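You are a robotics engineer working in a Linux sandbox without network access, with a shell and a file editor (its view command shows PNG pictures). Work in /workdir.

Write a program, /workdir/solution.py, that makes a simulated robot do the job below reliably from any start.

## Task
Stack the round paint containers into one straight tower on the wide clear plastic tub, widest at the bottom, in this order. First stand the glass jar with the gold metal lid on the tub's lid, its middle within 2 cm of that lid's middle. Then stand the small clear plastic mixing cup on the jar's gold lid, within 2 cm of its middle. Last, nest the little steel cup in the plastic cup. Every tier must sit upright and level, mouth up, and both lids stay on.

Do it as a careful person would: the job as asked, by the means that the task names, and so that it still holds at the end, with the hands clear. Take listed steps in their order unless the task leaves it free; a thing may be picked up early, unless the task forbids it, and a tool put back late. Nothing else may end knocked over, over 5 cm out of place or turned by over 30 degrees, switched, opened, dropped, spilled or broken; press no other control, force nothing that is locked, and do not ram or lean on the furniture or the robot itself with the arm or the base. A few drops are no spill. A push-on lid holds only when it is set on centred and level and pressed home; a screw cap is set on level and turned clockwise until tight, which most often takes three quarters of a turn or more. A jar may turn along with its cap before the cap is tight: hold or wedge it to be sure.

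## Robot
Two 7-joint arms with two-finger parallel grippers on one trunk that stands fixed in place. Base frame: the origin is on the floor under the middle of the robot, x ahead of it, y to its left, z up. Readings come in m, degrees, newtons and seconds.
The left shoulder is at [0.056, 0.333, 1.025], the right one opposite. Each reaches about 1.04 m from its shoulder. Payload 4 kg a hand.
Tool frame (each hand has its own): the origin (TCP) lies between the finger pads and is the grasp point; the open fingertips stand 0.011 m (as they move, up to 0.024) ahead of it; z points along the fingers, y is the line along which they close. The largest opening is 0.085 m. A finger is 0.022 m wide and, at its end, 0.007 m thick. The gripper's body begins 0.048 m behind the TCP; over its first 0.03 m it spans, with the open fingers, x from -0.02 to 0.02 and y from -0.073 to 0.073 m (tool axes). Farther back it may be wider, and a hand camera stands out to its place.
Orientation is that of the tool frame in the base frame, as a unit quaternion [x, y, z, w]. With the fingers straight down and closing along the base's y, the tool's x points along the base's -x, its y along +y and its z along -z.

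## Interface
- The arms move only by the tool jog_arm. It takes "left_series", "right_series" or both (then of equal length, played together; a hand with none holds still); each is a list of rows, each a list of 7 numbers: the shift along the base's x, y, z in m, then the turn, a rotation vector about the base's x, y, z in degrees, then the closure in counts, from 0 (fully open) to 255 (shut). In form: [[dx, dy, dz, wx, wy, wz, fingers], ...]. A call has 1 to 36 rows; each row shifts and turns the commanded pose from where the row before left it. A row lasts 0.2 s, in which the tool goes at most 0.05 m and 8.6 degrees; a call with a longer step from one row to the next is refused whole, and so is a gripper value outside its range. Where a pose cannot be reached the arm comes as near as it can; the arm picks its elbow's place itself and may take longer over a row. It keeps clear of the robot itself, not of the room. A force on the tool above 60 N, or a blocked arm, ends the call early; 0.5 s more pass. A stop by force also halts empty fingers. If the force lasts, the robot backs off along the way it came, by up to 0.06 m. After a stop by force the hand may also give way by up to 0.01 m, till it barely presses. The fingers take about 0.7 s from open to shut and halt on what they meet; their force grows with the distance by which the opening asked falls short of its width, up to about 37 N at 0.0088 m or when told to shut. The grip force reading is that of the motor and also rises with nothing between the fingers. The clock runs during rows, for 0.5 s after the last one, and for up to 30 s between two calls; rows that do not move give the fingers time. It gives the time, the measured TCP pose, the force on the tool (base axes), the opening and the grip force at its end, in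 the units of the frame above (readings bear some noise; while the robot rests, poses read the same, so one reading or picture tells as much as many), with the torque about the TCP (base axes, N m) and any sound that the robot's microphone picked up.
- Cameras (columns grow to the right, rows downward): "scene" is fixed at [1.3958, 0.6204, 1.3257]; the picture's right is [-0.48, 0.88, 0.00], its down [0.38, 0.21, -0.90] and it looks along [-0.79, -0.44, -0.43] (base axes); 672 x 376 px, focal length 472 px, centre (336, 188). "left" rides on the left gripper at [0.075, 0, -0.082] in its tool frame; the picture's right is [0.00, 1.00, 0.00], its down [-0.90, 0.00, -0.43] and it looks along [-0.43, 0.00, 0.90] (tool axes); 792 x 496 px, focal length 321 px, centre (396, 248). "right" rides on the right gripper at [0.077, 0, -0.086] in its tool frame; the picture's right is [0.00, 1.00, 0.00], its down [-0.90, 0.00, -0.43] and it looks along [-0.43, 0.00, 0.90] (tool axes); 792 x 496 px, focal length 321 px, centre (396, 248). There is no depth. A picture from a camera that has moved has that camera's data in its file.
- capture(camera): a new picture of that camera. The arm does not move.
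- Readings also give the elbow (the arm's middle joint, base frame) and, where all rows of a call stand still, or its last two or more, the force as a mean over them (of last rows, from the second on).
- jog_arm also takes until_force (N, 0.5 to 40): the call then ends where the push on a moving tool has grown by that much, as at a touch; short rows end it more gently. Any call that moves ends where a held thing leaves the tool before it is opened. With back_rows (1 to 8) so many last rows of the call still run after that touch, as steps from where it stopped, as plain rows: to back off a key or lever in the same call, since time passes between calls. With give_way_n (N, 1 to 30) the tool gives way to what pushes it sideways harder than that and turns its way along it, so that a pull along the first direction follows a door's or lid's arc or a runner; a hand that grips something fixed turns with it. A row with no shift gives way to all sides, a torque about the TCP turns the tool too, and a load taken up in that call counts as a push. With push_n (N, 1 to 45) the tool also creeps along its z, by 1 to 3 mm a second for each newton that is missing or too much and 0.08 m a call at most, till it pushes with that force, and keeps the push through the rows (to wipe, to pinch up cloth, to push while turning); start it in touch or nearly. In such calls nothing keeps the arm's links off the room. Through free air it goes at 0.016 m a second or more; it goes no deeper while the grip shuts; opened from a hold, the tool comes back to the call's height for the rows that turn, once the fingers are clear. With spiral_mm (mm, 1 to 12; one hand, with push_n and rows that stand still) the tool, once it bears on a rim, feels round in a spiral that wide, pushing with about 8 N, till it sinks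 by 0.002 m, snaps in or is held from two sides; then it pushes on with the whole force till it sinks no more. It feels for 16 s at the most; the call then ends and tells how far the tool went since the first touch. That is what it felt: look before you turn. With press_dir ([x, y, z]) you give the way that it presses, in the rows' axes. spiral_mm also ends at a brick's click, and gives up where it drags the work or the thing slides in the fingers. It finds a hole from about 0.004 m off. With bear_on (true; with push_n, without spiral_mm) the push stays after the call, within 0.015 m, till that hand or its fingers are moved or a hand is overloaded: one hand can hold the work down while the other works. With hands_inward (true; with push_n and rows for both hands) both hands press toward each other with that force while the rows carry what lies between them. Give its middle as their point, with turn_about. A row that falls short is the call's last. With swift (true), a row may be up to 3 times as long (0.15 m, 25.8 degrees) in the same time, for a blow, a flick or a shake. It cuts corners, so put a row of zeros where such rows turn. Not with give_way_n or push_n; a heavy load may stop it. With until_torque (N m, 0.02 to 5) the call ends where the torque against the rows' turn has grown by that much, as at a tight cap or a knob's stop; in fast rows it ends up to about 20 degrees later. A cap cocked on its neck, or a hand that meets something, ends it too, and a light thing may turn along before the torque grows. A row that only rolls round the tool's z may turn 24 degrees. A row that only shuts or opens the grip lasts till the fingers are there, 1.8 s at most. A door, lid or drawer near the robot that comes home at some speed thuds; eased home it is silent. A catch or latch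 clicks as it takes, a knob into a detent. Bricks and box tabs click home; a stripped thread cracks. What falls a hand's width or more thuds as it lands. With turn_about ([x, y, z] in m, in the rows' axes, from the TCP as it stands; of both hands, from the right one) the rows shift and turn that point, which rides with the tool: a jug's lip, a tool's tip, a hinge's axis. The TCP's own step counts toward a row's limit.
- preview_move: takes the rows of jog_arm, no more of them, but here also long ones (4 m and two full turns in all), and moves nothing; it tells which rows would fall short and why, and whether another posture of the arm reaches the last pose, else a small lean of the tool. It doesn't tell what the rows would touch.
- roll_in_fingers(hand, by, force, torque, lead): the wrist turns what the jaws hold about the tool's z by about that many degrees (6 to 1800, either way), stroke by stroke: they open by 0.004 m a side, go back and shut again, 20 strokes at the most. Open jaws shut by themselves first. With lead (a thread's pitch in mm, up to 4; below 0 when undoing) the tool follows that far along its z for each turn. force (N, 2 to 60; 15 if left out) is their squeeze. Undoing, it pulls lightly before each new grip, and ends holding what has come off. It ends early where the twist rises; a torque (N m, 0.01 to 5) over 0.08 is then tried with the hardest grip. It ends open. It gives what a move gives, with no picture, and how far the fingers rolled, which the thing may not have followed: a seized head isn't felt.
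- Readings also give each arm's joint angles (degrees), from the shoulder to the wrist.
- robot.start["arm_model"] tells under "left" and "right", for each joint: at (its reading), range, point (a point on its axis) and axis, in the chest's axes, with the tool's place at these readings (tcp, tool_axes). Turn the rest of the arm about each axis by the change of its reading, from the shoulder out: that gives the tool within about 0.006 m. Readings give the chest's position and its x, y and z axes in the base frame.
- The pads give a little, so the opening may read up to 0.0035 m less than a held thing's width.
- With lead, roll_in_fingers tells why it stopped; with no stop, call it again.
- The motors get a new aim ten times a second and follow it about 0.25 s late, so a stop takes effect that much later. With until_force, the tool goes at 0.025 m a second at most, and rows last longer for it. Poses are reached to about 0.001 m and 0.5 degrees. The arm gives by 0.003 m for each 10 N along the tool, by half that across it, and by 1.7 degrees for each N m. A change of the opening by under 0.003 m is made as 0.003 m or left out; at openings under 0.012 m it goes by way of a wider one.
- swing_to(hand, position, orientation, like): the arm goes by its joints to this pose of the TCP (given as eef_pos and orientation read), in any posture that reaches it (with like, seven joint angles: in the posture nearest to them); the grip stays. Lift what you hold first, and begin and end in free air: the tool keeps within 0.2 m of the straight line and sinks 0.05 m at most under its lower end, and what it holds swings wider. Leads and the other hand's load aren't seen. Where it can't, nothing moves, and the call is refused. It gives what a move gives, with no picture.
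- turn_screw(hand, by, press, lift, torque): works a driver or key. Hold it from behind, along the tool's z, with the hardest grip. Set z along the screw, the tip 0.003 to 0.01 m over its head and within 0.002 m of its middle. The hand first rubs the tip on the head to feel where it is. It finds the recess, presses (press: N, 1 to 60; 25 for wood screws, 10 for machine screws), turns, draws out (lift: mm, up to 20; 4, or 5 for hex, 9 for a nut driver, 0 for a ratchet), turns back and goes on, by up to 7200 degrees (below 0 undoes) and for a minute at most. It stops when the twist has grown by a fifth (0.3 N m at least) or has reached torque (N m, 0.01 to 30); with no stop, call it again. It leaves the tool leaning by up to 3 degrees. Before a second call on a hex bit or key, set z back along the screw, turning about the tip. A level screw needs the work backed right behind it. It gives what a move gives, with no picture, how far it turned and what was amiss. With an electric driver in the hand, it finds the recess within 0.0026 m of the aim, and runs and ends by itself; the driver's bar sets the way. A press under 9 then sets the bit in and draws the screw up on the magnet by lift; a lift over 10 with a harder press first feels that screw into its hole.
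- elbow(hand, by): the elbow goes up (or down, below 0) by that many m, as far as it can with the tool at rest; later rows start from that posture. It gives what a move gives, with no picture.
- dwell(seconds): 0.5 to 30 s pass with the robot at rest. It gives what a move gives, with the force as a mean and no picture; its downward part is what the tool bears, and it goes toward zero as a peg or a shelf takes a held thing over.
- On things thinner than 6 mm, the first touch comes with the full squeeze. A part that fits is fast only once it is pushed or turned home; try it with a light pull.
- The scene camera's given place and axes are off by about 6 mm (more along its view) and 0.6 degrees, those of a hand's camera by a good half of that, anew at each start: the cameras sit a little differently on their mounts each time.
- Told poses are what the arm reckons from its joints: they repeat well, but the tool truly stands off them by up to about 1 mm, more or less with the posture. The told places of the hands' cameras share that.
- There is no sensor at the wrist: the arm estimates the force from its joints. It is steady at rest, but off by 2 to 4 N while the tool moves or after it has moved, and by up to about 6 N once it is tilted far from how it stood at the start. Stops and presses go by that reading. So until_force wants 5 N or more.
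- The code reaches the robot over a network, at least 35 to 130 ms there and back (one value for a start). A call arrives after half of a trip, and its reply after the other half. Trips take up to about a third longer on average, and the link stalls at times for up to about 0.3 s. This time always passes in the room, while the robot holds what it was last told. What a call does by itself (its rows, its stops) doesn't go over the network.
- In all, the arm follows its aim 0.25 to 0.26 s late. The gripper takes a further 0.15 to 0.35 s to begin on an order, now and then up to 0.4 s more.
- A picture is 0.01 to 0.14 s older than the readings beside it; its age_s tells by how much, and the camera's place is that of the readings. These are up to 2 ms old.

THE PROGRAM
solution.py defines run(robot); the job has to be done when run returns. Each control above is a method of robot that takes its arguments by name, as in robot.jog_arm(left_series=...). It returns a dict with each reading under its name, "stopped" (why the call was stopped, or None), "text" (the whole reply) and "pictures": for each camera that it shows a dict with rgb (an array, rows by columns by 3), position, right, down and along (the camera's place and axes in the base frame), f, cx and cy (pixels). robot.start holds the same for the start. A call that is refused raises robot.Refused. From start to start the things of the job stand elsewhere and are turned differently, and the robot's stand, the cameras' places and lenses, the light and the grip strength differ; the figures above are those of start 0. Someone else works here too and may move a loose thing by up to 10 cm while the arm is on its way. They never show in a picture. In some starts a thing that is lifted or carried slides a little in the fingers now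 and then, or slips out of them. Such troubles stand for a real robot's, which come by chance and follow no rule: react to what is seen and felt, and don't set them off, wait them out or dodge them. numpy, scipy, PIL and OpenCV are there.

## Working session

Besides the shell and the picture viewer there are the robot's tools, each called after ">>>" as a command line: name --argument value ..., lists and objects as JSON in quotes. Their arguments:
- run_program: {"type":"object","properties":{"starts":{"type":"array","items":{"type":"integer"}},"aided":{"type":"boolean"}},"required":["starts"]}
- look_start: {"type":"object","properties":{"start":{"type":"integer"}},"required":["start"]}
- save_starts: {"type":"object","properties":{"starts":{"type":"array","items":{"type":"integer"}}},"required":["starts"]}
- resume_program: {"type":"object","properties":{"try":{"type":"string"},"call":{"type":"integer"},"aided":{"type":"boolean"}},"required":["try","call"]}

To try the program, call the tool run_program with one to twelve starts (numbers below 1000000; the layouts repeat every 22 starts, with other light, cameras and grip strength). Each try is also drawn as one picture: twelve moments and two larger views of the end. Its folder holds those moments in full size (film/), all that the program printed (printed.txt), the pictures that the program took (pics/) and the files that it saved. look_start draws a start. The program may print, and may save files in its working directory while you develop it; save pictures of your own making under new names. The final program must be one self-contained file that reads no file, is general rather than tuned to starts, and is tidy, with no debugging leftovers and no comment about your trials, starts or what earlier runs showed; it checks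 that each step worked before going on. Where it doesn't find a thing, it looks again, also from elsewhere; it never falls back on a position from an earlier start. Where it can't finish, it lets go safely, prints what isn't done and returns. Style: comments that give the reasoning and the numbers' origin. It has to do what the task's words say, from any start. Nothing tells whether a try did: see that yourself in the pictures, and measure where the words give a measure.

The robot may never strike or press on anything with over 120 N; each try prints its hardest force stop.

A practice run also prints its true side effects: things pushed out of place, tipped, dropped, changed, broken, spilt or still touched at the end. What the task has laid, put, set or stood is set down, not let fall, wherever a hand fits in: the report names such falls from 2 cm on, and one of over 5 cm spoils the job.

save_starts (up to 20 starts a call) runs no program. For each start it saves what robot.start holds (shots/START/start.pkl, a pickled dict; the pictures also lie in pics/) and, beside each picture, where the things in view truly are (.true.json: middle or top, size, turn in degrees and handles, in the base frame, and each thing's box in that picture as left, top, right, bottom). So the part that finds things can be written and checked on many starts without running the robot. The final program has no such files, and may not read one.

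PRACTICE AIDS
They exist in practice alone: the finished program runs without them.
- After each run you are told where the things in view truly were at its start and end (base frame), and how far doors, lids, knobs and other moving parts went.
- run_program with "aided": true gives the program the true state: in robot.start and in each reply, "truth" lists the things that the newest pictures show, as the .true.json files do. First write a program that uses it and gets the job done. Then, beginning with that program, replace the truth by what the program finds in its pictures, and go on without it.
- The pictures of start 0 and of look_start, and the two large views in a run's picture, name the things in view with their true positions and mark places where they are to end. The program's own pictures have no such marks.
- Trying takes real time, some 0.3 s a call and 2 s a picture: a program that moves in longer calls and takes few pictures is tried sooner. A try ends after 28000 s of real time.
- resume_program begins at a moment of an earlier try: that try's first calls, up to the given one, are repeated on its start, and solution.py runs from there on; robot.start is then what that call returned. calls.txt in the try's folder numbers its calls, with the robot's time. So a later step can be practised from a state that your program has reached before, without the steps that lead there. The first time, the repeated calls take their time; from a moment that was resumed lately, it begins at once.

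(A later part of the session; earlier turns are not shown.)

```bash
cd /workdir; grep -hE "PLAN|SEEN|no path|SETBACK|fallen" runs/021_start4*/log.txt | cut -c1-260; awk '/PLANF/{p=1} /PLAN jar/{if(p)exit} p' runs/021_start46/log.txt | grep -E "^[0-9]" | cut -c1-170 | head -40
```

```text
PLAN jar 0.0 left 30 -25.329
    fallen jar 0.3222 0.316 [0.61, 0.0784, 0.836] 246.6667 90 True
    fallen jar 0.2006 0.18 [0.6128, 0.0864, 0.836] 67.0 90 False
    fallen jar 0.1217 0.1073 [0.6264, 0.0888, 0.836] 156.6667 90 False
    fallen jar 0.121 0.121 [0.63, 0.0888, 0.836] 341.0 90 False
PLANF jar 2.1192 left 60 1.4343 [0.198, 0.4591, -0.866] [0.5896, 0.0311, 0.836] 246.6667 90 -> [0.672, 0.244, 0.903] 0 0 0.0 [0.8571, -0.1238, -0.5] 882
SEEN 0.1186 [0.5891, 0.0307, 0.836] 248.0 90 [-0.5, -0.5, 0.0]
PLAN jar 0.0 left 30 -8.2275
PLAN plastic cup 0.1111 left 35 11.5355
PLAN steel cup 3.2537 left 50 -7.5794
PLAN jar 0.0 right 30 -1.9288
    fallen jar 0.283 0.283 [0.8124, -0.37, 0.836] 163.6667 90 True
    fallen jar 0.1683 0.1683 [0.81, -0.3684, 0.836] 345.0 90 False
    fallen jar 0.1263 0.1161 [0.8264, -0.4112, 0.836] 109.0 90 False
    fallen jar 0.1281 0.1281 [0.786, -0.4232, 0.836] 319.0 90 False
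    fallen jar 0.117 0.117 [0.7828, -0.4188, 0.836] 136.3333 90 False
  no path 0.8465 right -20 [0.604, -0.348, 0.903] 0 0
  no path 1.0237 right -20 [0.6, -0.428, 0.903] 0 0
  no path 1.1691 right -20 [0.6, -0.228, 0.903] 0 0
  no path 2.3781 right -30 [0.604, -0.348, 0.903] 0 0
  no path 2.5528 right -30 [0.6, -0.428, 0.903] 0 0
  no path 2.6955 right -30 [0.6, -0.228, 0.903] 0 0
  no path 3.015 right -20 [0.6, -0.564, 0.903] 0 0
  no path 3.2134 right -40 [0.604, -0.348, 0.903] 0 0
PLANF jar 3.316 right -20 0.043 [0.9018, -0.2643, -0.342] [0.763, -0.3555, 0.836] 163.6667 90 -> [0.66, -0.288, 0.903] 0 0 2.9036 [-0.2387, 0.2449, -0.9397] 287
SEEN 0.1535 [0.763, -0.3547, 0.836] 163.6667 90 [0.0, 0.8, 0.0]
PLAN jar 0.0 right 30 4.3199
PLAN plastic cup 0.0 right 30 24.2095
PLAN steel cup 0.0237 left 30 -21.3281
156.8 right [0.5187, -0.5191, 1.1587] open 0.0852 gf 0.0 F [-1.0, 0.5, -1.2] J [-10, 14, 17, 72, -6, 79, 7] 
159.8 right [0.7942, -0.3635, 0.9907] open 0.0852 gf 0.1 F [-3.1, -1.8, -1.5] J [34, 46, 45, 104, -6, -26, -29] 
161.1 right [0.7939, -0.3644, 0.9201] open 0.0852 gf 0.1 F [-2.2, -0.3, -4.4] J [32, 55, 42, 105, -9, -34, -31] 
162.3 right [0.7937, -0.3629, 0.9004] open 0.0852 gf 0.0 F [-2.6, -1.8, -3.4] J [32, 57, 41, 105, -11, -36, -31] 
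165.8 right [0.7942, -0.3634, 0.8349] open 0.0852 gf 0.0 F [-2.2, 0.8, -2.9] J [31, 66, 40, 104, -14, -41, -34] 
167.3 right [0.7941, -0.3635, 0.8351] open 0.0716 gf 41.8 F [-2.1, 0.5, -2.3] J [31, 66, 40, 104, -14, -41, -34] 
168.7 right [0.7937, -0.3635, 0.8642] open 0.0716 gf 41.2 F [-4.1, -2.7, -6.2] J [32, 62, 41, 105, -12, -39, -33] 
171.3 right [0.7938, -0.3628, 1.0659] open 0.0716 gf 41.9 F [-2.1, -1.6, -5.9] J [36, 38, 47, 101, -3, -16, -25] 
175.2 right [0.6085, -0.2897, 1.0661] open 0.0708 gf 41.6 F [-0.4, -1.6, -0.5] J [3, 48, 25, 33, -31, 116, -39] 
177.2 right [0.6583, -0.2866, 0.8938] open 0.0708 gf 41.9 F [-0.4, -0.6, -0.8] J [4, 60, 23, 41, -31, 98, -34] 
178.3 right [0.6593, -0.2863, 0.8956] open 0.0708 gf 41.8 F [-0.6, -0.1, -1.6] J [4, 60, 23, 40, -31, 98, -34] 
184.4 right [0.6594, -0.2866, 0.8719] open 0.0708 gf 41.8 F [0.5, 0.6, 1.9] J [4, 61, 23, 42, -31, 95, -33] stopped in row 28 (right hand): the force on the tool changed 
185.8 right [0.6594, -0.2866, 0.8719] open 0.0852 gf 0.2 F [0.1, 0.6, 1.3] J [4, 61, 23, 42, -31, 95, -33] 
188.0 right [0.6595, -0.287, 0.9488] open 0.0852 gf 0.0 F [-0.8, -0.8, 1.0] J [2, 58, 22, 33, -31, 106, -38] 
```

View /workdir/runs/021_start46/film.png

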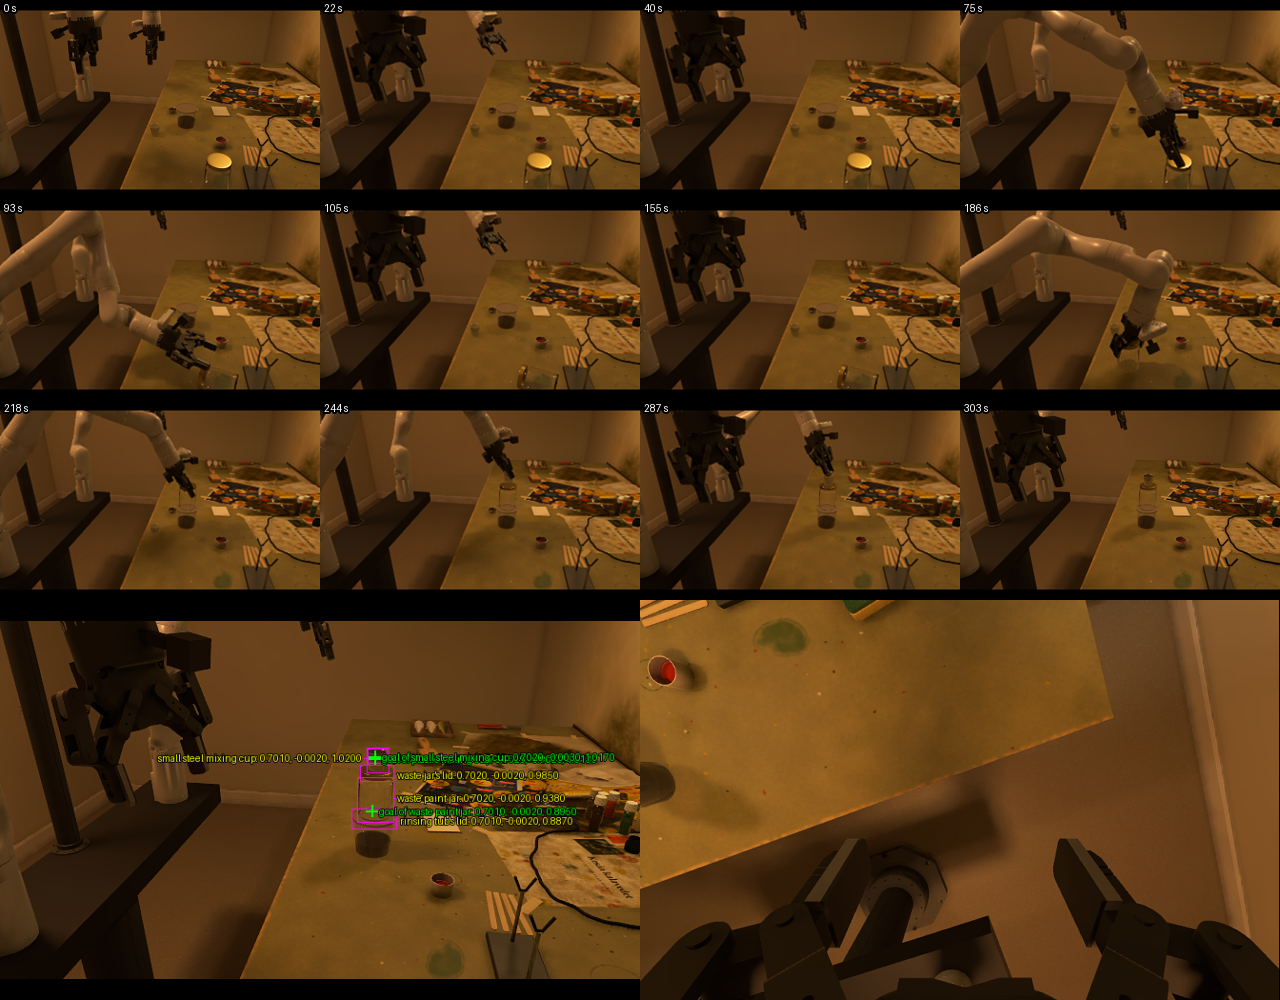

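>>> run_program --starts '[47,49,52,53,54,55,56,57,60,63]' --aided true

```text
start 47: the program ran to its end; ended at 1014 s after 628 calls; force stops 0; side effects: none; picture: runs/022_start47/film.png
truly, at the start (base frame, m): waste paint jar middle [0.81, -0.239, 0.85], turned -25.0 degrees; rinsing tub's lid middle [0.719, -0.002, 0.887], turned 81.0 degrees; plastic mixing cup middle [0.596, 0.101, 0.821], turned -33.0 degrees; waste jar's lid middle [0.81, -0.239, 0.897], turned -25.0 degrees; small steel mixing cup middle [0.676, -0.102, 0.81], turned 87.0 degrees; rinsing tub middle [0.719, -0.002, 0.843], turned 81.0 degrees
truly, at the end (base frame, m): waste paint jar middle [0.719, -0.002, 0.938], turned -74.0 degrees; rinsing tub's lid middle [0.719, -0.002, 0.887], turned 81.0 degrees; plastic mixing cup middle [0.716, 0.0, 1.012], turned -44.0 degrees; waste jar's lid middle [0.719, -0.002, 0.985], turned -74.0 degrees; small steel mixing cup middle [0.716, 0.0, 1.02], turned 64.0 degrees
[('waste p', 90), ('plastic', 0), ('small s', 0)]
the jar has fallen over
the fingers did not get round the jar; trying again
the fingers did not get round the jar; trying again
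the fingers did not get round the jar; trying again
the fingers did not get round the jar; trying again
the left arm's move ended early (reach); trying again
the fingers did not get round the jar; trying again
the fingers did not get round the jar; trying again
the fingers did not get round the jar; trying again
the fingers did not get round the jar; trying again
the fingers did not get round the jar; trying again
the fingers did not get round the jar; trying again
the fingers did not get round the jar; trying again
the fingers did not get round the jar; trying again
the jar slid in the fingers; trying again
[('plastic', 0), ('small s', 0)]

start 49: the program ran to its end; ended at 468 s after 211 calls; force stops 0; side effects: none; picture: runs/022_start49/film.png
truly, at the start (base frame, m): waste paint jar middle [0.465, -0.314, 0.85], turned 143.0 degrees; rinsing tub's lid middle [0.523, -0.048, 0.887], turned -97.0 degrees; plastic mixing cup middle [0.574, 0.071, 0.821], turned 156.0 degrees; waste jar's lid middle [0.465, -0.314, 0.897], turned 143.0 degrees; small steel mixing cup middle [0.847, 0.177, 0.81], turned -31.0 degrees; rinsing tub middle [0.523, -0.048, 0.843], turned -97.0 degrees
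truly, at the end (base frame, m): waste paint jar middle [0.522, -0.049, 0.938], turned 57.0 degrees; rinsing tub's lid middle [0.523, -0.048, 0.887], turned -97.0 degrees; plastic mixing cup middle [0.522, -0.048, 1.012], turned 176.0 degrees; waste jar's lid middle [0.522, -0.049, 0.985], turned 57.0 degrees; small steel mixing cup middle [0.522, -0.048, 1.024], turned -61.0 degrees; sponge middle [0.75, -0.49, 0.816]; sanding block middle [0.755, 0.64, 0.815], turned -78.0 degrees
truly, parts that move: airbrush trigger slides from 0 (shut) to 2 (open) mm: -0 at the start, -0 to -0 on the way, -0 at the end; outlet pressure needle turns from -135 (shut) to 135 (open) degrees: -63 at the start, -63 to -63 on the way, -63 at the end
[('waste p', 90), ('plastic', 0), ('small s', 0)]
the jar has fallen over
the fallen jar is not where it was seen; trying again
the jar has fallen over
the fallen jar is not where it was seen; trying again
the jar has fallen over
[('plastic', 0), ('small s', 1)]

start 52: the program ran to its end; ended at 399 s after 198 calls; force stops 0; side effects: none; picture: runs/022_start52/film.png
truly, at the start (base frame, m): waste paint jar middle [0.47, -0.061, 0.85], turned -7.0 degrees; rinsing tub's lid middle [0.515, 0.047, 0.887], turned -87.0 degrees; plastic mixing cup middle [0.662, 0.276, 0.821], turned -84.0 degrees; waste jar's lid middle [0.47, -0.061, 0.897], turned -7.0 degrees; small steel mixing cup middle [0.845, 0.19, 0.81], turned 15.0 degrees; rinsing tub middle [0.515, 0.047, 0.843], turned -87.0 degrees
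truly, at the end (base frame, m): waste paint jar middle [0.514, 0.047, 0.938], turned -24.0 degrees; rinsing tub's lid middle [0.515, 0.047, 0.887], turned -87.0 degrees; plastic mixing cup middle [0.514, 0.048, 1.012], turned -109.0 degrees; waste jar's lid middle [0.514, 0.047, 0.985], turned -24.0 degrees; small steel mixing cup middle [0.513, 0.048, 1.019], turned -1.0 degrees; sponge middle [0.75, -0.49, 0.816]; sanding block middle [0.755, 0.64, 0.815], turned -78.0 degrees
truly, parts that move: airbrush trigger slides from 0 (shut) to 2 (open) mm: -0 at the start, -0 to -0 on the way, -0 at the end
[('waste p', 90), ('plastic', 0), ('small s', 0)]
the jar has fallen over
the jar has fallen over
[('plastic', 0), ('small s', 1)]

start 53: the program ran to its end; ended at 307 s after 182 calls; force stops 0; side effects: none; picture: runs/022_start53/film.png
truly, at the start (base frame, m): waste paint jar middle [0.767, -0.247, 0.85], turned 118.0 degrees; rinsing tub's lid middle [0.639, 0.033, 0.887], turned 92.0 degrees; plastic mixing cup middle [0.526, 0.348, 0.821], turned 124.0 degrees; waste jar's lid middle [0.767, -0.247, 0.897], turned 118.0 degrees; small steel mixing cup middle [0.565, 0.135, 0.81], turned -93.0 degrees
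truly, at the end (base frame, m): waste paint jar middle [0.639, 0.033, 0.938], turned 123.0 degrees; rinsing tub's lid middle [0.639, 0.033, 0.887], turned 92.0 degrees; plastic mixing cup middle [0.639, 0.033, 1.012], turned 82.0 degrees; waste jar's lid middle [0.639, 0.033, 0.985], turned 123.0 degrees; small steel mixing cup middle [0.64, 0.033, 1.02], turned -97.0 degrees; sponge middle [0.8, -0.44, 0.816]
[('waste p', 90), ('plastic', 0), ('small s', 0)]
the jar has fallen over
[('plastic', 0), ('small s', 1)]

start 54: the program ran to its end; ended at 677 s after 308 calls; force stops 0; side effects: none; picture: runs/022_start54/film.png
truly, at the start (base frame, m): waste paint jar middle [0.703, -0.39, 0.85], turned -160.0 degrees; rinsing tub's lid middle [0.714, -0.006, 0.887], turned -20.0 degrees; plastic mixing cup middle [0.769, 0.289, 0.821], turned 176.0 degrees; waste jar's lid middle [0.703, -0.39, 0.897], turned -160.0 degrees; small steel mixing cup middle [0.942, -0.25, 0.81], turned -171.0 degrees
truly, at the end (base frame, m): waste paint jar middle [0.72, -0.004, 0.938], turned 77.0 degrees; rinsing tub's lid middle [0.714, -0.006, 0.887], turned -21.0 degrees; plastic mixing cup middle [0.719, -0.003, 1.012], turned 153.0 degrees; waste jar's lid middle [0.72, -0.004, 0.985], turned 77.0 degrees; small steel mixing cup middle [0.72, -0.004, 1.024], turned 170.0 degrees
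truly, parts that move: pressure regulator knob turns from 0 (shut) to 300 (open) degrees: 120 at the start, 120 to 120 on the way, 120 at the end
[('waste p', 90), ('plastic', 0), ('small s', 0)]
the jar has fallen over
the fallen jar is not where it was seen; trying again
the jar has fallen over
the right arm's move ended early (stopped in row 5 (right hand): the held thing left the tool; the commanded pose is now the measured one); trying again
the jar has fallen over
the jar has fallen over
the left arm's move ended early (reach); trying again
[('plastic', 0), ('small s', 7)]

start 55: the program ran to its end; ended at 95 s after 38 calls; force stops 0; side effects: rinse tub tipped; waste jar tipped; rinse tub was pushed out of place; waste jar is still touched; rinse tub/lid was dropped, not set down; picture: runs/022_start55/film.png
truly, at the start (base frame, m): waste paint jar middle [0.688, -0.1, 0.85], turned 67.0 degrees; rinsing tub's lid middle [0.548, 0.001, 0.887], turned -25.0 degrees; plastic mixing cup middle [0.726, 0.109, 0.821], turned 169.0 degrees; waste jar's lid middle [0.688, -0.1, 0.897], turned 67.0 degrees; small steel mixing cup middle [0.725, 0.234, 0.81], turned -10.0 degrees; rinsing tub middle [0.548, 0.001, 0.843], turned -25.0 degrees
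truly, at the end (base frame, m): waste paint jar middle [0.715, -0.125, 0.865], turned 16.0 degrees; rinsing tub's lid middle [0.46, 0.09, 0.053], turned -109.0 degrees; plastic mixing cup middle [0.726, 0.109, 0.821], turned 169.0 degrees; waste jar's lid middle [0.689, -0.102, 0.896], turned 16.0 degrees; small steel mixing cup middle [0.725, 0.234, 0.81], turned -10.0 degrees; clean stirring stick middle [0.875, -0.18, 0.801], turned -94.0 degrees; clean stirring stick middle [0.891, -0.182, 0.801], turned -91.0 degrees; clean stirring stick middle [0.907, -0.184, 0.801], turned -88.0 degrees; clean stirring stick middle [0.923, -0.186, 0.801], turned -85.0 degrees; airbrush stand middle [0.89, -0.32, 0.867], turned -90.0 degrees; white test panel middle [0.81, 0.16, 0.802], turned -84.0 degrees; air hose middle [1.076, -0.065, 0.827]; sponge middle [0.8, -0.49, 0.816]
stopping: the right arm's move ended early (reach)
could not withdraw: the right arm's move ended early (reach)
not done: the jar is not on the tub
not done: the plastic cup is not on the jar
not done: the steel cup is not on the plastic cup
[('plastic', 0), ('small s', 0)]

start 56: the program ran to its end; ended at 327 s after 163 calls; force stops 0; side effects: none; picture: runs/022_start56/film.png
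truly, at the start (base frame, m): waste paint jar middle [0.776, 0.106, 0.85], turned 86.0 degrees; rinsing tub's lid middle [0.654, 0.051, 0.887], turned -152.0 degrees; plastic mixing cup middle [0.556, 0.313, 0.821], turned -101.0 degrees; waste jar's lid middle [0.776, 0.106, 0.897], turned 86.0 degrees; small steel mixing cup middle [0.763, 0.252, 0.81], turned -114.0 degrees; rinsing tub middle [0.654, 0.051, 0.843], turned -152.0 degrees
truly, at the end (base frame, m): waste paint jar middle [0.659, 0.049, 0.938], turned -73.0 degrees; rinsing tub's lid middle [0.654, 0.051, 0.887], turned -152.0 degrees; plastic mixing cup middle [0.659, 0.048, 1.012], turned -133.0 degrees; waste jar's lid middle [0.659, 0.049, 0.985], turned -73.0 degrees; small steel mixing cup middle [0.659, 0.048, 1.02], turned -133.0 degrees
[('waste p', 90), ('plastic', 0), ('small s', 0)]
the jar has fallen over
[('plastic', 0), ('small s', 1)]

start 57: the program ran to its end; ended at 329 s after 177 calls; force stops 0; side effects: none; picture: runs/022_start57/film.png
truly, at the start (base frame, m): waste paint jar middle [0.69, -0.295, 0.85], turned -143.0 degrees; rinsing tub's lid middle [0.742, 0.199, 0.887], turned 94.0 degrees; plastic mixing cup middle [0.568, 0.29, 0.821], turned 10.0 degrees; waste jar's lid middle [0.69, -0.295, 0.897], turned -143.0 degrees; small steel mixing cup middle [0.645, 0.038, 0.81], turned -118.0 degrees
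truly, at the end (base frame, m): waste paint jar middle [0.741, 0.199, 0.938], turned -98.0 degrees; rinsing tub's lid middle [0.742, 0.199, 0.887], turned 94.0 degrees; plastic mixing cup middle [0.741, 0.199, 1.012], turned -2.0 degrees; waste jar's lid middle [0.741, 0.199, 0.985], turned -98.0 degrees; small steel mixing cup middle [0.74, 0.199, 1.02], turned -110.0 degrees
[('waste p', 90), ('plastic', 0), ('small s', 0)]
the jar has fallen over
[('plastic', 0), ('small s', 3)]

start 60: the program ran to its end; ended at 128 s after 45 calls; force stops 0; side effects: none; picture: runs/022_start60/film.png
truly, at the start (base frame, m): waste paint jar middle [0.804, -0.203, 0.85], turned 50.0 degrees; rinsing tub's lid middle [0.773, 0.103, 0.887], turned 165.0 degrees; plastic mixing cup middle [0.623, 0.314, 0.821], turned 128.0 degrees; waste jar's lid middle [0.804, -0.203, 0.897], turned 50.0 degrees; small steel mixing cup middle [0.873, 0.338, 0.81], turned -80.0 degrees
truly, at the end (base frame, m): waste paint jar middle [0.754, -0.174, 0.85], turned 29.0 degrees; rinsing tub's lid middle [0.773, 0.103, 0.887], turned 165.0 degrees; plastic mixing cup middle [0.623, 0.314, 0.821], turned 128.0 degrees; waste jar's lid middle [0.754, -0.174, 0.897], turned 29.0 degrees; small steel mixing cup middle [0.873, 0.338, 0.81], turned -80.0 degrees
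stopping: the right arm's move ended early (reach)
not done: the jar is not on the tub
not done: the plastic cup is not on the jar
not done: the steel cup is not on the plastic cup
[('plastic', 0), ('small s', 0)]

start 63: the program ran to its end; ended at 320 s after 161 calls; force stops 0; side effects: none; picture: runs/022_start63/film.png
truly, at the start (base frame, m): waste paint jar middle [0.727, -0.5, 0.85], turned 155.0 degrees; rinsing tub's lid middle [0.7, -0.024, 0.887], turned 161.0 degrees; plastic mixing cup middle [0.801, 0.004, 0.821], turned -89.0 degrees; waste jar's lid middle [0.727, -0.5, 0.897], turned 155.0 degrees; small steel mixing cup middle [0.769, -0.159, 0.81], turned 129.0 degrees; rinsing tub middle [0.7, -0.024, 0.843], turned 161.0 degrees
truly, at the end (base frame, m): waste paint jar middle [0.7, -0.024, 0.938], turned 93.0 degrees; rinsing tub's lid middle [0.7, -0.024, 0.887], turned 161.0 degrees; plastic mixing cup middle [0.701, -0.027, 1.012], turned -31.0 degrees; waste jar's lid middle [0.7, -0.024, 0.985], turned 93.0 degrees; small steel mixing cup middle [0.7, -0.025, 1.02], turned 112.0 degrees
[('waste p', 90), ('plastic', 0), ('small s', 0)]
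the jar has fallen over
[('plastic', 0), ('small s', 6)]
```

```bash
cd /workdir; for s in 49 52 54; do echo == $s; grep -hE "PLAN|SEEN|SETBACK|fallen.*True" runs/022_start$s/log.txt | cut -c1-230; done; echo == 47;  awk '/PLANF/{p=1} p' runs/022_start47/log.txt | cut -c1-200 | sed -n '1,2p;16,52p'
```

```text
== 49
PLAN jar 0.0 left 30 -57.6907
    fallen jar 0.2881 0.264 [0.4664, -0.3144, 0.836] 73.6667 90 True
PLANF jar 1.1434 right 40 0.8509 [-0.2154, -0.7351, -0.6428] [0.4809, -0.265, 0.836] 73.6667 90 -> [0.56, -0.208, 0.903] 0 0 0.0 [0.6239, 0.1547, -0.766] 2437
SEEN 0.0 [0.4738, -0.2845, 0.836] 63.0 90 [-7.1, -19.5, 0.0]
SETBACK the fallen jar is not where it was seen
    fallen jar 0.2941 0.2701 [0.4664, -0.3144, 0.836] 73.6667 90 True
PLANF jar 1.1991 right 50 0.8509 [-0.1808, -0.6168, -0.766] [0.4809, -0.265, 0.836] 73.6667 90 -> [0.56, -0.212, 0.903] 0 0 0.0625 [0.7025, 0.3055, -0.6428] 2660
SEEN 0.0545 [0.4849, -0.2538, 0.836] 73.6667 90 [4.0, 11.2, 0.0]
SETBACK the fallen jar is not where it was seen
    fallen jar 0.2969 0.2728 [0.4664, -0.3144, 0.836] 73.6667 90 True
PLANF jar 1.2691 right 60 0.8509 [-0.1406, -0.4798, -0.866] [0.4809, -0.265, 0.836] 73.6667 90 -> [0.62, -0.256, 0.903] 0 0 0.0 [0.8581, 0.1171, -0.5] 2362
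SEEN 0.1331 [0.4817, -0.2658, 0.836] 73.6667 90 [0.8, -0.8, 0.0]
PLAN jar 0.0 right 30 7.8131
PLAN plastic cup 0.5776 left 30 -56.9571
PLAN steel cup 0.0 left 30 -11.2143
== 52
PLAN jar 0.0625 right 30 43.3756
    fallen jar 0.2277 0.2239 [0.4544, -0.058, 0.836] 80.3333 90 True
    fallen jar 0.1469 0.1469 [0.4724, -0.0788, 0.836] 351.6667 90 True
PLANF jar 16.3932 right 110 0.3542 [0.0574, 0.3372, -0.9397] [0.463, -0.0072, 0.836] 80.3333 90 -> [0.5364, -0.2116, 0.836] 45 90 0.1938 [0.2418, 0.2418, -0.9397] 3108
SEEN 0.1757 [0.4622, -0.0072, 0.836] 80.3333 90 [-0.8, 0.0, 0.0]
    fallen jar 0.2643 0.2643 [0.504, -0.2508, 0.836] 45.0 90 True
PLANF jar 0.5772 right 70 0.1992 [-0.2418, -0.2418, -0.9397] [0.5404, -0.2144, 0.836] 45.0 90 -> [0.648, -0.28, 0.903] 0 0 0.0 [0.9359, 0.0838, -0.342] 2016
SEEN 0.183 [0.5412, -0.2144, 0.836] 45.0 90 [0.8, 0.0, 0.0]
PLAN jar 0.0 right 30 5.0603
PLAN plastic cup 0.0 left 30 -5.5052
PLAN steel cup 0.0 left 30 -10.3018
== 54
PLAN jar 0.0 right 30 -5.1099
    fallen jar 0.2637 0.2422 [0.7032, -0.3924, 0.836] 242.6667 90 True
PLANF jar 2.7721 right 40 2.3699 [0.3517, 0.6805, -0.6428] [0.6796, -0.4382, 0.836] 242.6667 90 -> [0.804, -0.488, 0.903] 0 0 0.0 [0.6294, -0.1304, -0.766] 600
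SEEN 0.0 [0.6555, -0.449, 0.836] 232.0 90 [-24.1, -10.8, 0.0]
SETBACK the fallen jar is not where it was seen
    fallen jar 0.261 0.2298 [0.7032, -0.3916, 0.836] 244.0 90 True
PLANF jar 2.7047 right 70 2.3133 [0.1499, 0.3074, -0.9397] [0.6806, -0.4379, 0.836] 244.0 90 -> [0.736, -0.556, 0.903] 0 0 0.0 [0.8929, -0.2928, -0.342] 580
SEEN 0.1754 [0.6796, -0.4366, 0.836] 242.6667 90 [-1.1, 1.3, 0.0]
PLAN jar 0.0 right 30 -18.1519
SETBACK the right arm's move ended early (stopped in row 5 (right hand): the held thing left the tool; the commanded pose is now the measured one)
    fallen jar 0.2104 0.2104 [0.8068, -0.6092, 0.836] 317.6667 90 True
    fallen jar 0.119 0.1026 [0.586, -0.3444, 0.836] 5.3333 90 True
PLANF jar 19.3849 right 120 0.0885 [0.3696, -0.3367, -0.866] [0.8449, -0.6439, 0.836] 317.6667 90 -> [0.704, -0.4515, 0.836] -90 90 1.3927 [0.0, -0.5, -0.866] 175
SEEN 0.2188 [0.8481, -0.6422, 0.836] 319.0 90 [3.2, 1.7, 0.0]
    fallen jar 0.2811 0.2811 [0.6976, -0.4008, 0.836] 271.3333 90 True
PLANF jar 1.8838 right 80 1.4965 [-0.004, 0.1736, -0.9848] [0.6988, -0.4523, 0.836] 271.3333 90 -> [0.756, -0.568, 0.903] 0 0 0.0 [0.9336, -0.3134, -0.1736] 775
SEEN 0.2279 [0.6984, -0.4515, 0.836] 270.0 90 [-0.4, 0.8, 0.0]
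PLAN jar 0.1111 right 35 -18.5703
PLAN plastic cup 0.1111 left 35 -3.6022
SETBACK the left arm's move ended early (reach)
PLAN plastic cup 0.1804 left 30 -3.6022
PLAN steel cup 20.6236 right 55 45.2783
== 47
PLANF jar 4.7682 right -30 0.9365 [0.6793, -0.5371, -0.5] [0.768, -0.2061, 0.836] 141.6667 90 -> [0.644, -0.272, 0.903] 0 0 3.4104 [-0.2186, 0.4497, -0.866] 431
155.8 right [0.5186, -0.5192, 1.159] open 0.0848 gf 0.0 F [1.7, 1.3, 1.4] J [3, 15, 36, 72, -11, 80, 12] 
177.6 right [0.6431, -0.2712, 0.8999] open 0.07 gf 32.6 F [0.9, 1.1, -2.1] J [0, 57, 20, 49, -39, 96, -46] 
183.1 right [0.6439, -0.2707, 0.88] open 0.07 gf 33.1 F [-0.2, 1.1, -0.5] J [0, 58, 20, 50, -39, 93, -45] stopped in row 25 (right hand): the force on the tool changed by as much as was asked; the com
184.5 right [0.6439, -0.2707, 0.88] open 0.0851 gf 0.0 F [-0.3, 1.1, -0.9] J [0, 58, 20, 50, -39, 93, -45] 
186.6 right [0.6435, -0.2713, 0.9541] open 0.0851 gf 0.1 F [2.9, 2.5, -0.7] J [0, 55, 19, 43, -39, 102, -50] 
PLAN jar 0.0 right 30 5.9583
188.2 right [0.6433, -0.271, 0.9539] open 0.0851 gf 0.0 F [2.9, 2.5, -0.6] J [0, 55, 19, 43, -39, 102, -50] 
189.4 right [0.644, -0.2706, 0.9923] open 0.0851 gf 0.1 F [1.2, 0.9, -0.7] J [-1, 54, 19, 38, -39, 107, -54] 
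193.2 right [0.6436, -0.272, 0.9925] open 0.0851 gf 0.0 F [1.5, 0.8, 0.4] J [17, 22, 16, 97, -13, 31, 11] 
194.1 right [0.6437, -0.2724, 0.9635] open 0.0851 gf 0.0 F [2.0, 2.1, 1.8] J [16, 24, 14, 100, -14, 26, 13] 
  look 23 ('plastic', [0.596, 0.101, 0.821], 0) ('waste j', [0.643, -0.268, 0.897], 0) ('small s', [0.676, -0.102, 0.81], 0)
    rim jar 0.2804 [0.644, -0.2669, 0.9085] [-0.3, 4.7, 0.0]
    peak jar 0.3628 [0.6437, -0.2677, 0.9085]
      tint jar [0.6437, -0.2677, 0.9085] [0.1899999976158142, 0.09000000357627869, -0.17000000178813934]
    rim jar 0.278 [0.6431, -0.2671, 0.9085] [-0.6, 0.6, 0.0]
195.3 right [0.6432, -0.2723, 0.9919] open 0.0851 gf 0.1 F [2.2, 1.3, 0.1] J [17, 22, 16, 97, -13, 31, 11] 
196.8 right [0.5136, -0.2855, 0.9921] open 0.0851 gf 0.1 F [3.6, 1.0, 1.0] J [21, 6, 17, 119, -5, 24, 6] 
  look 24 ('plastic', [0.596, 0.101, 0.821], 0) ('waste j', [0.643, -0.268, 0.897], 0) ('small s', [0.676, -0.102, 0.81], 0)
    peak jar 0.4611 [0.6386, -0.2687, 0.9085]
      tint jar [0.6386, -0.2687, 0.9085] [-0.14000000059604645, 0.07000000029802322, -0.25999999046325684]
    rim jar 0.3893 [0.6373, -0.2686, 0.9085] [-1.3, 0.1, 0.0]
PLAN jar 0.1111 right 35 6.321
198.8 right [0.5142, -0.2856, 0.9919] open 0.0851 gf 0.2 F [3.3, 0.8, 0.9] J [21, 6, 17, 119, -5, 24, 6] 
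200.4 right [0.6371, -0.2693, 0.9921] open 0.0851 gf 0.1 F [1.1, 0.3, 1.5] J [15, 19, 13, 104, -13, 22, 12] 
201.3 right [0.6366, -0.2696, 0.9638] open 0.0851 gf 0.0 F [1.2, 1.3, 1.9] J [13, 22, 10, 107, -15, 17, 14] 
  look 25 ('plastic', [0.596, 0.101, 0.821], 0) ('waste j', [0.643, -0.268, 0.897], 0) ('small s', [0.676, -0.102, 0.81], 0)
    rim jar 0.2865 [0.6425, -0.2666, 0.9085] [5.2, 2.1, 0.0]
    peak jar 0.3732 [0.6425, -0.2671, 0.9085]
      tint jar [0.6425, -0.2671, 0.9085] [-0.15000000596046448, 0.10999999940395355, -0.28999999165534973]
    rim jar 0.2968 [0.6425, -0.2665, 0.9085] [0.0, 0.6, 0.0]
202.5 right [0.6363, -0.2696, 0.9916] open 0.0851 gf 0.0 F [1.5, 0.7, -0.1] J [15, 19, 12, 104, -13, 22, 12] 
204.1 right [0.5063, -0.2836, 0.9916] open 0.0851 gf 0.0 F [2.6, 0.7, 1.2] J [20, 3, 15, 125, -6, 15, 6] 
  look 26 ('plastic', [0.596, 0.101, 0.821], 0) ('waste j', [0.643, -0.268, 0.897], 0) ('small s', [0.676, -0.102, 0.81], 0)
    peak jar 0.4509 [0.6379, -0.2688, 0.9085]
      tint jar [0.6379, -0.2688, 0.9085] [-0.18000000715255737, 0.09000000357627869, -0.25]
    rim jar 0.3713 [0.6367, -0.2687, 0.9085] [-1.2, 0.1, 0.0]
PLAN jar 0.1511 right 25 6.3219
205.8 right [0.5069, -0.2837, 0.9918] open 0.0851 gf 0.0 F [2.7, 0.7, 1.0] J [20, 3, 15, 125, -6, 16, 6] 
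```

```bash
cd /workdir; awk '/PLAN jar 0.1111/{p=1} p' runs/022_start54/log.txt | cut -c1-190 | sed -n '1,62p'
```

```text
PLAN jar 0.1111 right 35 -18.5703
526.2 right [0.7561, -0.568, 0.9502] open 0.0852 gf 0.0 F [0.5, 0.3, -2.0] J [18, 67, 61, 111, 8, -62, -57] 
527.5 right [0.7558, -0.5683, 0.9925] open 0.0852 gf 0.0 F [1.6, 0.7, -3.2] J [19, 61, 64, 111, 13, -59, -58] 
530.5 right [0.7553, -0.5683, 0.9919] open 0.0852 gf 0.0 F [0.9, 0.4, -1.5] J [10, 49, 61, 73, 116, -52, -141] 
531.4 right [0.755, -0.5681, 0.9633] open 0.0852 gf 0.0 F [0.6, -0.1, -0.7] J [9, 50, 59, 75, 113, -48, -138] 
  look 66 ('plastic', [0.769, 0.289, 0.821], 0) ('waste j', [0.753, -0.567, 0.897], 0) ('small s', [0.942, -0.25, 0.81], 0)
    rim jar 0.4569 [0.7545, -0.5684, 0.9073] [-1.0, -0.4, 0.0]
532.7 right [0.7543, -0.569, 0.9346] open 0.0852 gf 0.1 F [0.7, 0.0, -1.8] J [9, 51, 57, 78, 111, -45, -135] 
  look 67 ('plastic', [0.769, 0.289, 0.821], 0) ('waste j', [0.753, -0.567, 0.897], 0) ('small s', [0.942, -0.25, 0.81], 0)
    rim jar 0.4413 [0.7544, -0.5684, 0.9073] [-0.0, -0.0, 0.0]
533.8 right [0.7543, -0.5684, 0.9282] open 0.0852 gf 0.2 F [-0.5, -1.2, -1.3] J [9, 52, 57, 78, 110, -44, -134] 
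536.5 right [0.7544, -0.5684, 0.8787] open 0.0852 gf 0.0 F [0.9, 0.0, -0.5] J [8, 55, 53, 81, 104, -39, -128] 
  look 68 ('plastic', [0.769, 0.289, 0.821], 0) ('waste j', [0.753, -0.567, 0.897], 0) ('small s', [0.942, -0.25, 0.81], 0)
    rim jar 0.3563 [0.7525, -0.5677, 0.9073] [-1.9, 0.7, 0.0]
538.2 right [0.7542, -0.5683, 0.8786] open 0.0711 gf 39.9 F [1.1, 0.1, -0.7] J [8, 55, 53, 81, 104, -39, -128] 
539.5 right [0.7545, -0.5681, 0.9093] open 0.0711 gf 39.9 F [0.8, 0.0, -3.6] J [8, 53, 55, 79, 108, -42, -132] 
  look 69 ('plastic', [0.769, 0.289, 0.821], 0) ('waste j', [0.754, -0.567, 0.928], 0) ('small s', [0.942, -0.25, 0.81], 0)
    rim jar 0.497 [0.7542, -0.5678, 0.934] [-0.6, 0.4, -4.0]
542.7 right [0.7545, -0.5687, 1.0437] open 0.0711 gf 39.7 F [0.4, -0.7, -3.5] J [9, 46, 64, 67, 120, -58, -146] 
546.6 right [0.6151, -0.056, 1.0429] open 0.0699 gf 39.4 F [1.2, 0.8, -3.1] J [67, 30, 63, 93, 129, -44, -140] 
547.9 right [0.6151, -0.0565, 0.9809] open 0.0699 gf 39.9 F [-0.1, 0.4, -3.1] J [62, 32, 55, 99, 122, -35, -132] 
  look 70 ('plastic', [0.769, 0.289, 0.821], 0) ('waste j', [0.61, -0.058, 0.993], 5) ('small s', [0.942, -0.25, 0.81], 0)
    rim tub 0.5645 [0.7155, -0.0073, 0.888] [1.8, -0.5, 0.0]
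  look 71 ('plastic', [0.769, 0.289, 0.821], 0) ('waste j', [0.61, -0.058, 0.994], 5) ('small s', [0.942, -0.25, 0.81], 0)
    rim jar 0.459 [0.6114, -0.0598, 0.9996] [-3.3, -3.4, -6.0]
550.1 right [0.615, -0.0564, 0.9873] open 0.0699 gf 40.2 F [0.3, -0.1, -2.9] J [63, 32, 56, 98, 123, -36, -133] 
552.2 right [0.719, -0.0052, 0.9869] open 0.0699 gf 39.7 F [0.1, -1.0, -2.7] J [53, 46, 55, 73, 122, -47, -144] 
556.2 right [0.719, -0.0047, 0.9755] open 0.0699 gf 39.9 F [0.3, 1.5, -0.8] J [53, 47, 54, 74, 121, -46, -143] stopped in row 17 (right hand): the force on the tool changed by as much as was
557.7 right [0.719, -0.0047, 0.9755] open 0.0852 gf 0.1 F [0.0, 1.2, -1.5] J [53, 47, 54, 74, 121, -46, -143] 
559.7 right [0.7192, -0.0051, 1.0402] open 0.0852 gf 0.1 F [-0.1, 0.6, -2.1] J [53, 45, 58, 67, 125, -54, -149] 
  look 72 ('plastic', [0.769, 0.289, 0.821], 0) ('waste j', [0.72, -0.004, 0.985], 0) ('small s', [0.942, -0.25, 0.81], 0)
    rim jar 0.5405 [0.7211, -0.0059, 0.991] [5.8, 2.0, 0.0]
RESULT jar [0.7211, -0.0059, 0.991] [0.7155, -0.0073, 0.888]
PLAN plastic cup 0.1111 left 35 -3.6022
561.4 right [0.7191, -0.0051, 1.0483] open 0.0852 gf 0.0 F [-0.4, 0.9, -2.6] J [53, 44, 59, 66, 126, -56, -149] 
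565.5 right [0.5198, -0.5206, 1.1606] open 0.0852 gf 0.0 F [-1.4, -0.2, -1.8] J [23, 25, 79, 72, 146, -88, -151] 
579.0 right [0.5194, -0.5199, 1.1593] open 0.0852 gf 0.1 F [-0.9, -0.6, -0.8] J [-6, 14, 23, 71, -8, 80, 8] 
580.4 left [0.5165, 0.518, 1.1555] open 0.0684 gf 0.0 F [0.5, -0.6, -0.6] J [-64, 28, -75, 70, 34, 86, -22] 
583.3 left [0.7611, 0.2857, 1.0427] open 0.0684 gf 0.1 F [1.6, -1.3, 0.6] J [-25, 45, -62, 71, 59, 55, -36] 
SETBACK the left arm's move ended early (reach)
584.3 left [0.7611, 0.2863, 1.0486] open 0.0684 gf 0.1 F [1.4, -0.4, -0.3] J [-25, 45, -63, 71, 59, 55, -35] 
587.4 left [0.5192, 0.5205, 1.1611] open 0.0684 gf 0.1 F [1.1, -0.5, -0.6] J [-64, 29, -75, 69, 34, 87, -21] 
588.7 left [0.5195, 0.5205, 1.1604] open 0.0852 gf 0.0 F [0.6, -0.5, 0.6] J [-64, 29, -75, 69, 34, 87, -22] 
589.6 right [0.5204, -0.5203, 1.1596] open 0.0852 gf 0.1 F [-1.0, 0.1, -0.2] J [-6, 14, 23, 71, -8, 80, 8] 
PLAN plastic cup 0.1804 left 30 -3.6022
591.7 left [0.5195, 0.5205, 1.1603] open 0.0684 gf 0.1 F [0.6, -0.6, 0.6] J [-64, 29, -75, 69, 34, 87, -22] 
594.6 left [0.7645, 0.288, 1.0484] open 0.0684 gf 0.1 F [0.6, 0.5, 0.5] J [-22, 47, -63, 63, 56, 63, -29] 
596.4 left [0.765, 0.2878, 0.9029] open 0.0684 gf 0.0 F [1.1, -0.1, 1.8] J [-23, 54, -55, 77, 66, 46, -42] 
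  look 73 ('plastic', [0.769, 0.289, 0.821], 0) ('waste j', [0.72, -0.004, 0.985], 0) ('small s', [0.942, -0.25, 0.81], 0)
    rim plastic cup 0.5846 [0.7698, 0.289, 0.842] [1.4, 0.8, 0.0]
597.6 left [0.7661, 0.2894, 0.8745] open 0.0684 gf 0.0 F [1.7, -0.1, 0.9] J [-22, 56, -52, 79, 68, 43, -45] 
  look 74 ('plastic', [0.769, 0.289, 0.821], 0) ('waste j', [0.72, -0.004, 0.985], 0) ('small s', [0.942, -0.25, 0.81], 0)
    rim plastic cup 0.6133 [0.7699, 0.2888, 0.842] [0.1, -0.1, 0.0]
598.7 left [0.7666, 0.2887, 0.8682] open 0.0684 gf 0.0 F [2.0, -0.6, 0.5] J [-22, 56, -51, 79, 69, 42, -45] 
600.7 left [0.7664, 0.2883, 0.8413] open 0.0684 gf 0.2 F [0.9, -0.6, 1.6] J [-21, 58, -50, 80, 72, 39, -49] 
  look 75 ('plastic', [0.769, 0.289, 0.821], 0) ('waste j', [0.72, -0.004, 0.985], 0) ('small s', [0.942, -0.25, 0.81], 0)
    rim plastic cup 0.6342 [0.7698, 0.2888, 0.842] [-0.1, 0.0, 0.0]
602.9 left [0.7666, 0.2895, 0.8415] open 0.0399 gf 12.0 F [1.0, -1.3, 1.1] J [-21, 58, -50, 80, 72, 39, -48] 
604.2 left [0.7666, 0.2893, 0.8716] open 0.0399 gf 11.4 F [1.2, 0.5, 0.1] J [-22, 56, -52, 79, 69, 42, -45] 
  look 76 ('plastic', [0.769, 0.289, 0.851], 0) ('waste j', [0.72, -0.004, 0.985], 0) ('small s', [0.942, -0.25, 0.81], 0)
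    rim plastic cup 0.5157 [0.77, 0.2889, 0.8721] [0.1, -0.2, 0.0]
607.9 left [0.7669, 0.289, 1.0637] open 0.0399 gf 11.6 F [0.9, -0.4, 0.3] J [-22, 47, -64, 60, 55, 66, -28] 
```

```bash
cd /workdir; awk '/SEEN/{q=1} /PLAN jar/{if(q)p=1} /PLAN plastic/{exit} p' runs/022_start56/log.txt | cut -c1-190 | tail -22; tail -22 runs/022_start55/log.txt | cut -c1-200 | head -12
```

```text
212.0 left [0.6039, -0.1431, 0.8739] open 0.0852 gf 0.1 F [-1.9, 0.6, -0.1] J [18, 55, -46, 75, 62, 40, -40] 
  look 25 ('plastic', [0.556, 0.313, 0.821], 0) ('waste j', [0.603, -0.143, 0.897], 0) ('small s', [0.763, 0.252, 0.81], 0)
    rim jar 0.4556 [0.6041, -0.1435, 0.9038] [-0.0, -0.1, 0.0]
213.6 left [0.6035, -0.1433, 0.874] open 0.0716 gf 44.9 F [-2.3, 1.1, -0.1] J [18, 55, -46, 75, 61, 40, -40] 
215.0 left [0.6038, -0.1433, 0.9047] open 0.0716 gf 44.9 F [-1.9, 0.9, -3.1] J [17, 53, -48, 74, 59, 44, -37] 
  look 26 ('plastic', [0.556, 0.313, 0.821], 0) ('waste j', [0.603, -0.143, 0.928], 0) ('small s', [0.763, 0.252, 0.81], 0)
    rim jar 0.3984 [0.6039, -0.1436, 0.9345] [-0.3, 0.0, 0.0]
218.0 left [0.6033, -0.1436, 1.0388] open 0.0716 gf 44.9 F [-1.0, 3.2, -3.8] J [18, 47, -55, 60, 50, 61, -26] 
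220.5 left [0.5549, 0.0986, 1.0389] open 0.0712 gf 44.9 F [-1.5, 1.3, -0.8] J [-18, 26, -62, 97, 41, 45, -33] 
221.7 left [0.5549, 0.098, 0.9763] open 0.0712 gf 44.9 F [-0.6, 1.3, -1.6] J [-13, 29, -55, 104, 50, 36, -42] 
  look 27 ('plastic', [0.556, 0.313, 0.821], 0) ('waste j', [0.554, 0.098, 0.999], 0) ('small s', [0.763, 0.252, 0.81], 0)
    rim tub 0.6235 [0.6547, 0.0516, 0.888] [-0.0, 0.4, 0.0]
  look 28 ('plastic', [0.556, 0.313, 0.821], 0) ('waste j', [0.554, 0.098, 0.999], 0) ('small s', [0.763, 0.252, 0.81], 0)
    rim jar 0.4149 [0.5496, 0.1004, 1.0001] [-5.4, 2.8, -6.0]
223.7 left [0.5551, 0.0984, 0.9833] open 0.0712 gf 45.0 F [-2.1, 2.8, -3.1] J [-14, 28, -56, 104, 49, 37, -41] 
225.7 left [0.6594, 0.0492, 0.9823] open 0.0712 gf 44.8 F [-1.1, 3.0, -3.5] J [-3, 42, -52, 81, 51, 47, -35] 
231.1 left [0.6596, 0.0494, 0.9627] open 0.0712 gf 45.1 F [-1.4, 1.6, 1.1] J [-2, 43, -50, 83, 53, 44, -37] stopped in row 23 (left hand): the force on the tool changed by as much as was ask
232.4 left [0.6596, 0.0494, 0.9626] open 0.0852 gf 0.0 F [-1.5, 1.3, 0.6] J [-2, 43, -50, 83, 53, 44, -37] 
234.4 left [0.6598, 0.049, 1.0321] open 0.0852 gf 0.0 F [-2.4, 2.2, 0.3] J [-3, 39, -54, 76, 46, 53, -30] 
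  look 29 ('plastic', [0.556, 0.313, 0.821], 0) ('waste j', [0.659, 0.049, 0.985], 0) ('small s', [0.763, 0.252, 0.81], 0)
    rim jar 0.525 [0.6591, 0.0493, 0.991] [4.8, -2.4, 0.0]
RESULT jar [0.6591, 0.0493, 0.991] [0.6547, 0.0516, 0.888]
PLAN jar 0.0 right 30 20.2017
71.0 right [0.5192, -0.5198, 1.1597] open 0.0851 gf 0.1 F [0.2, 2.6, -1.2] J [-17, 14, 7, 71, -2, 79, 4] 
75.3 right [0.6874, -0.0996, 0.9929] open 0.0851 gf 0.1 F [-0.3, 0.6, -2.6] J [15, 32, -7, 80, 7, 37, -5] 
76.2 right [0.6872, -0.0997, 0.9588] open 0.0851 gf 0.1 F [0.3, 1.0, -0.3] J [15, 34, -6, 83, 8, 32, -6] 
  look 8 ('plastic', [0.726, 0.109, 0.821], 0) ('waste j', [0.688, -0.1, 0.897], 0) ('small s', [0.725, 0.234, 0.81], 0)
    rim jar 0.5132 [0.6879, -0.1013, 0.903] [-0.3, -0.9, 0.0]
77.4 right [0.6871, -0.1002, 0.9303] open 0.0851 gf 0.1 F [-0.7, 1.6, -1.2] J [16, 36, -6, 86, 8, 28, -6] 
  look 9 ('plastic', [0.726, 0.109, 0.821], 0) ('waste j', [0.688, -0.1, 0.897], 0) ('small s', [0.725, 0.234, 0.81], 0)
    rim jar 0.508 [0.6878, -0.1011, 0.903] [-0.1, 0.2, 0.0]
78.6 right [0.6867, -0.1006, 0.9245] open 0.0851 gf 0.1 F [0.3, 0.6, 0.0] J [16, 36, -6, 86, 8, 27, -6] 
81.6 right [0.6866, -0.1007, 0.8738] open 0.0851 gf 0.1 F [0.7, 0.8, -0.3] J [17, 40, -4, 89, 9, 19, -7] 
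82.5 right [0.688, -0.1014, 0.8732] open 0.0851 gf 0.0 F [-0.1, 1.0, -1.6] J [17, 40, -4, 89, 9, 19, -7] 
```

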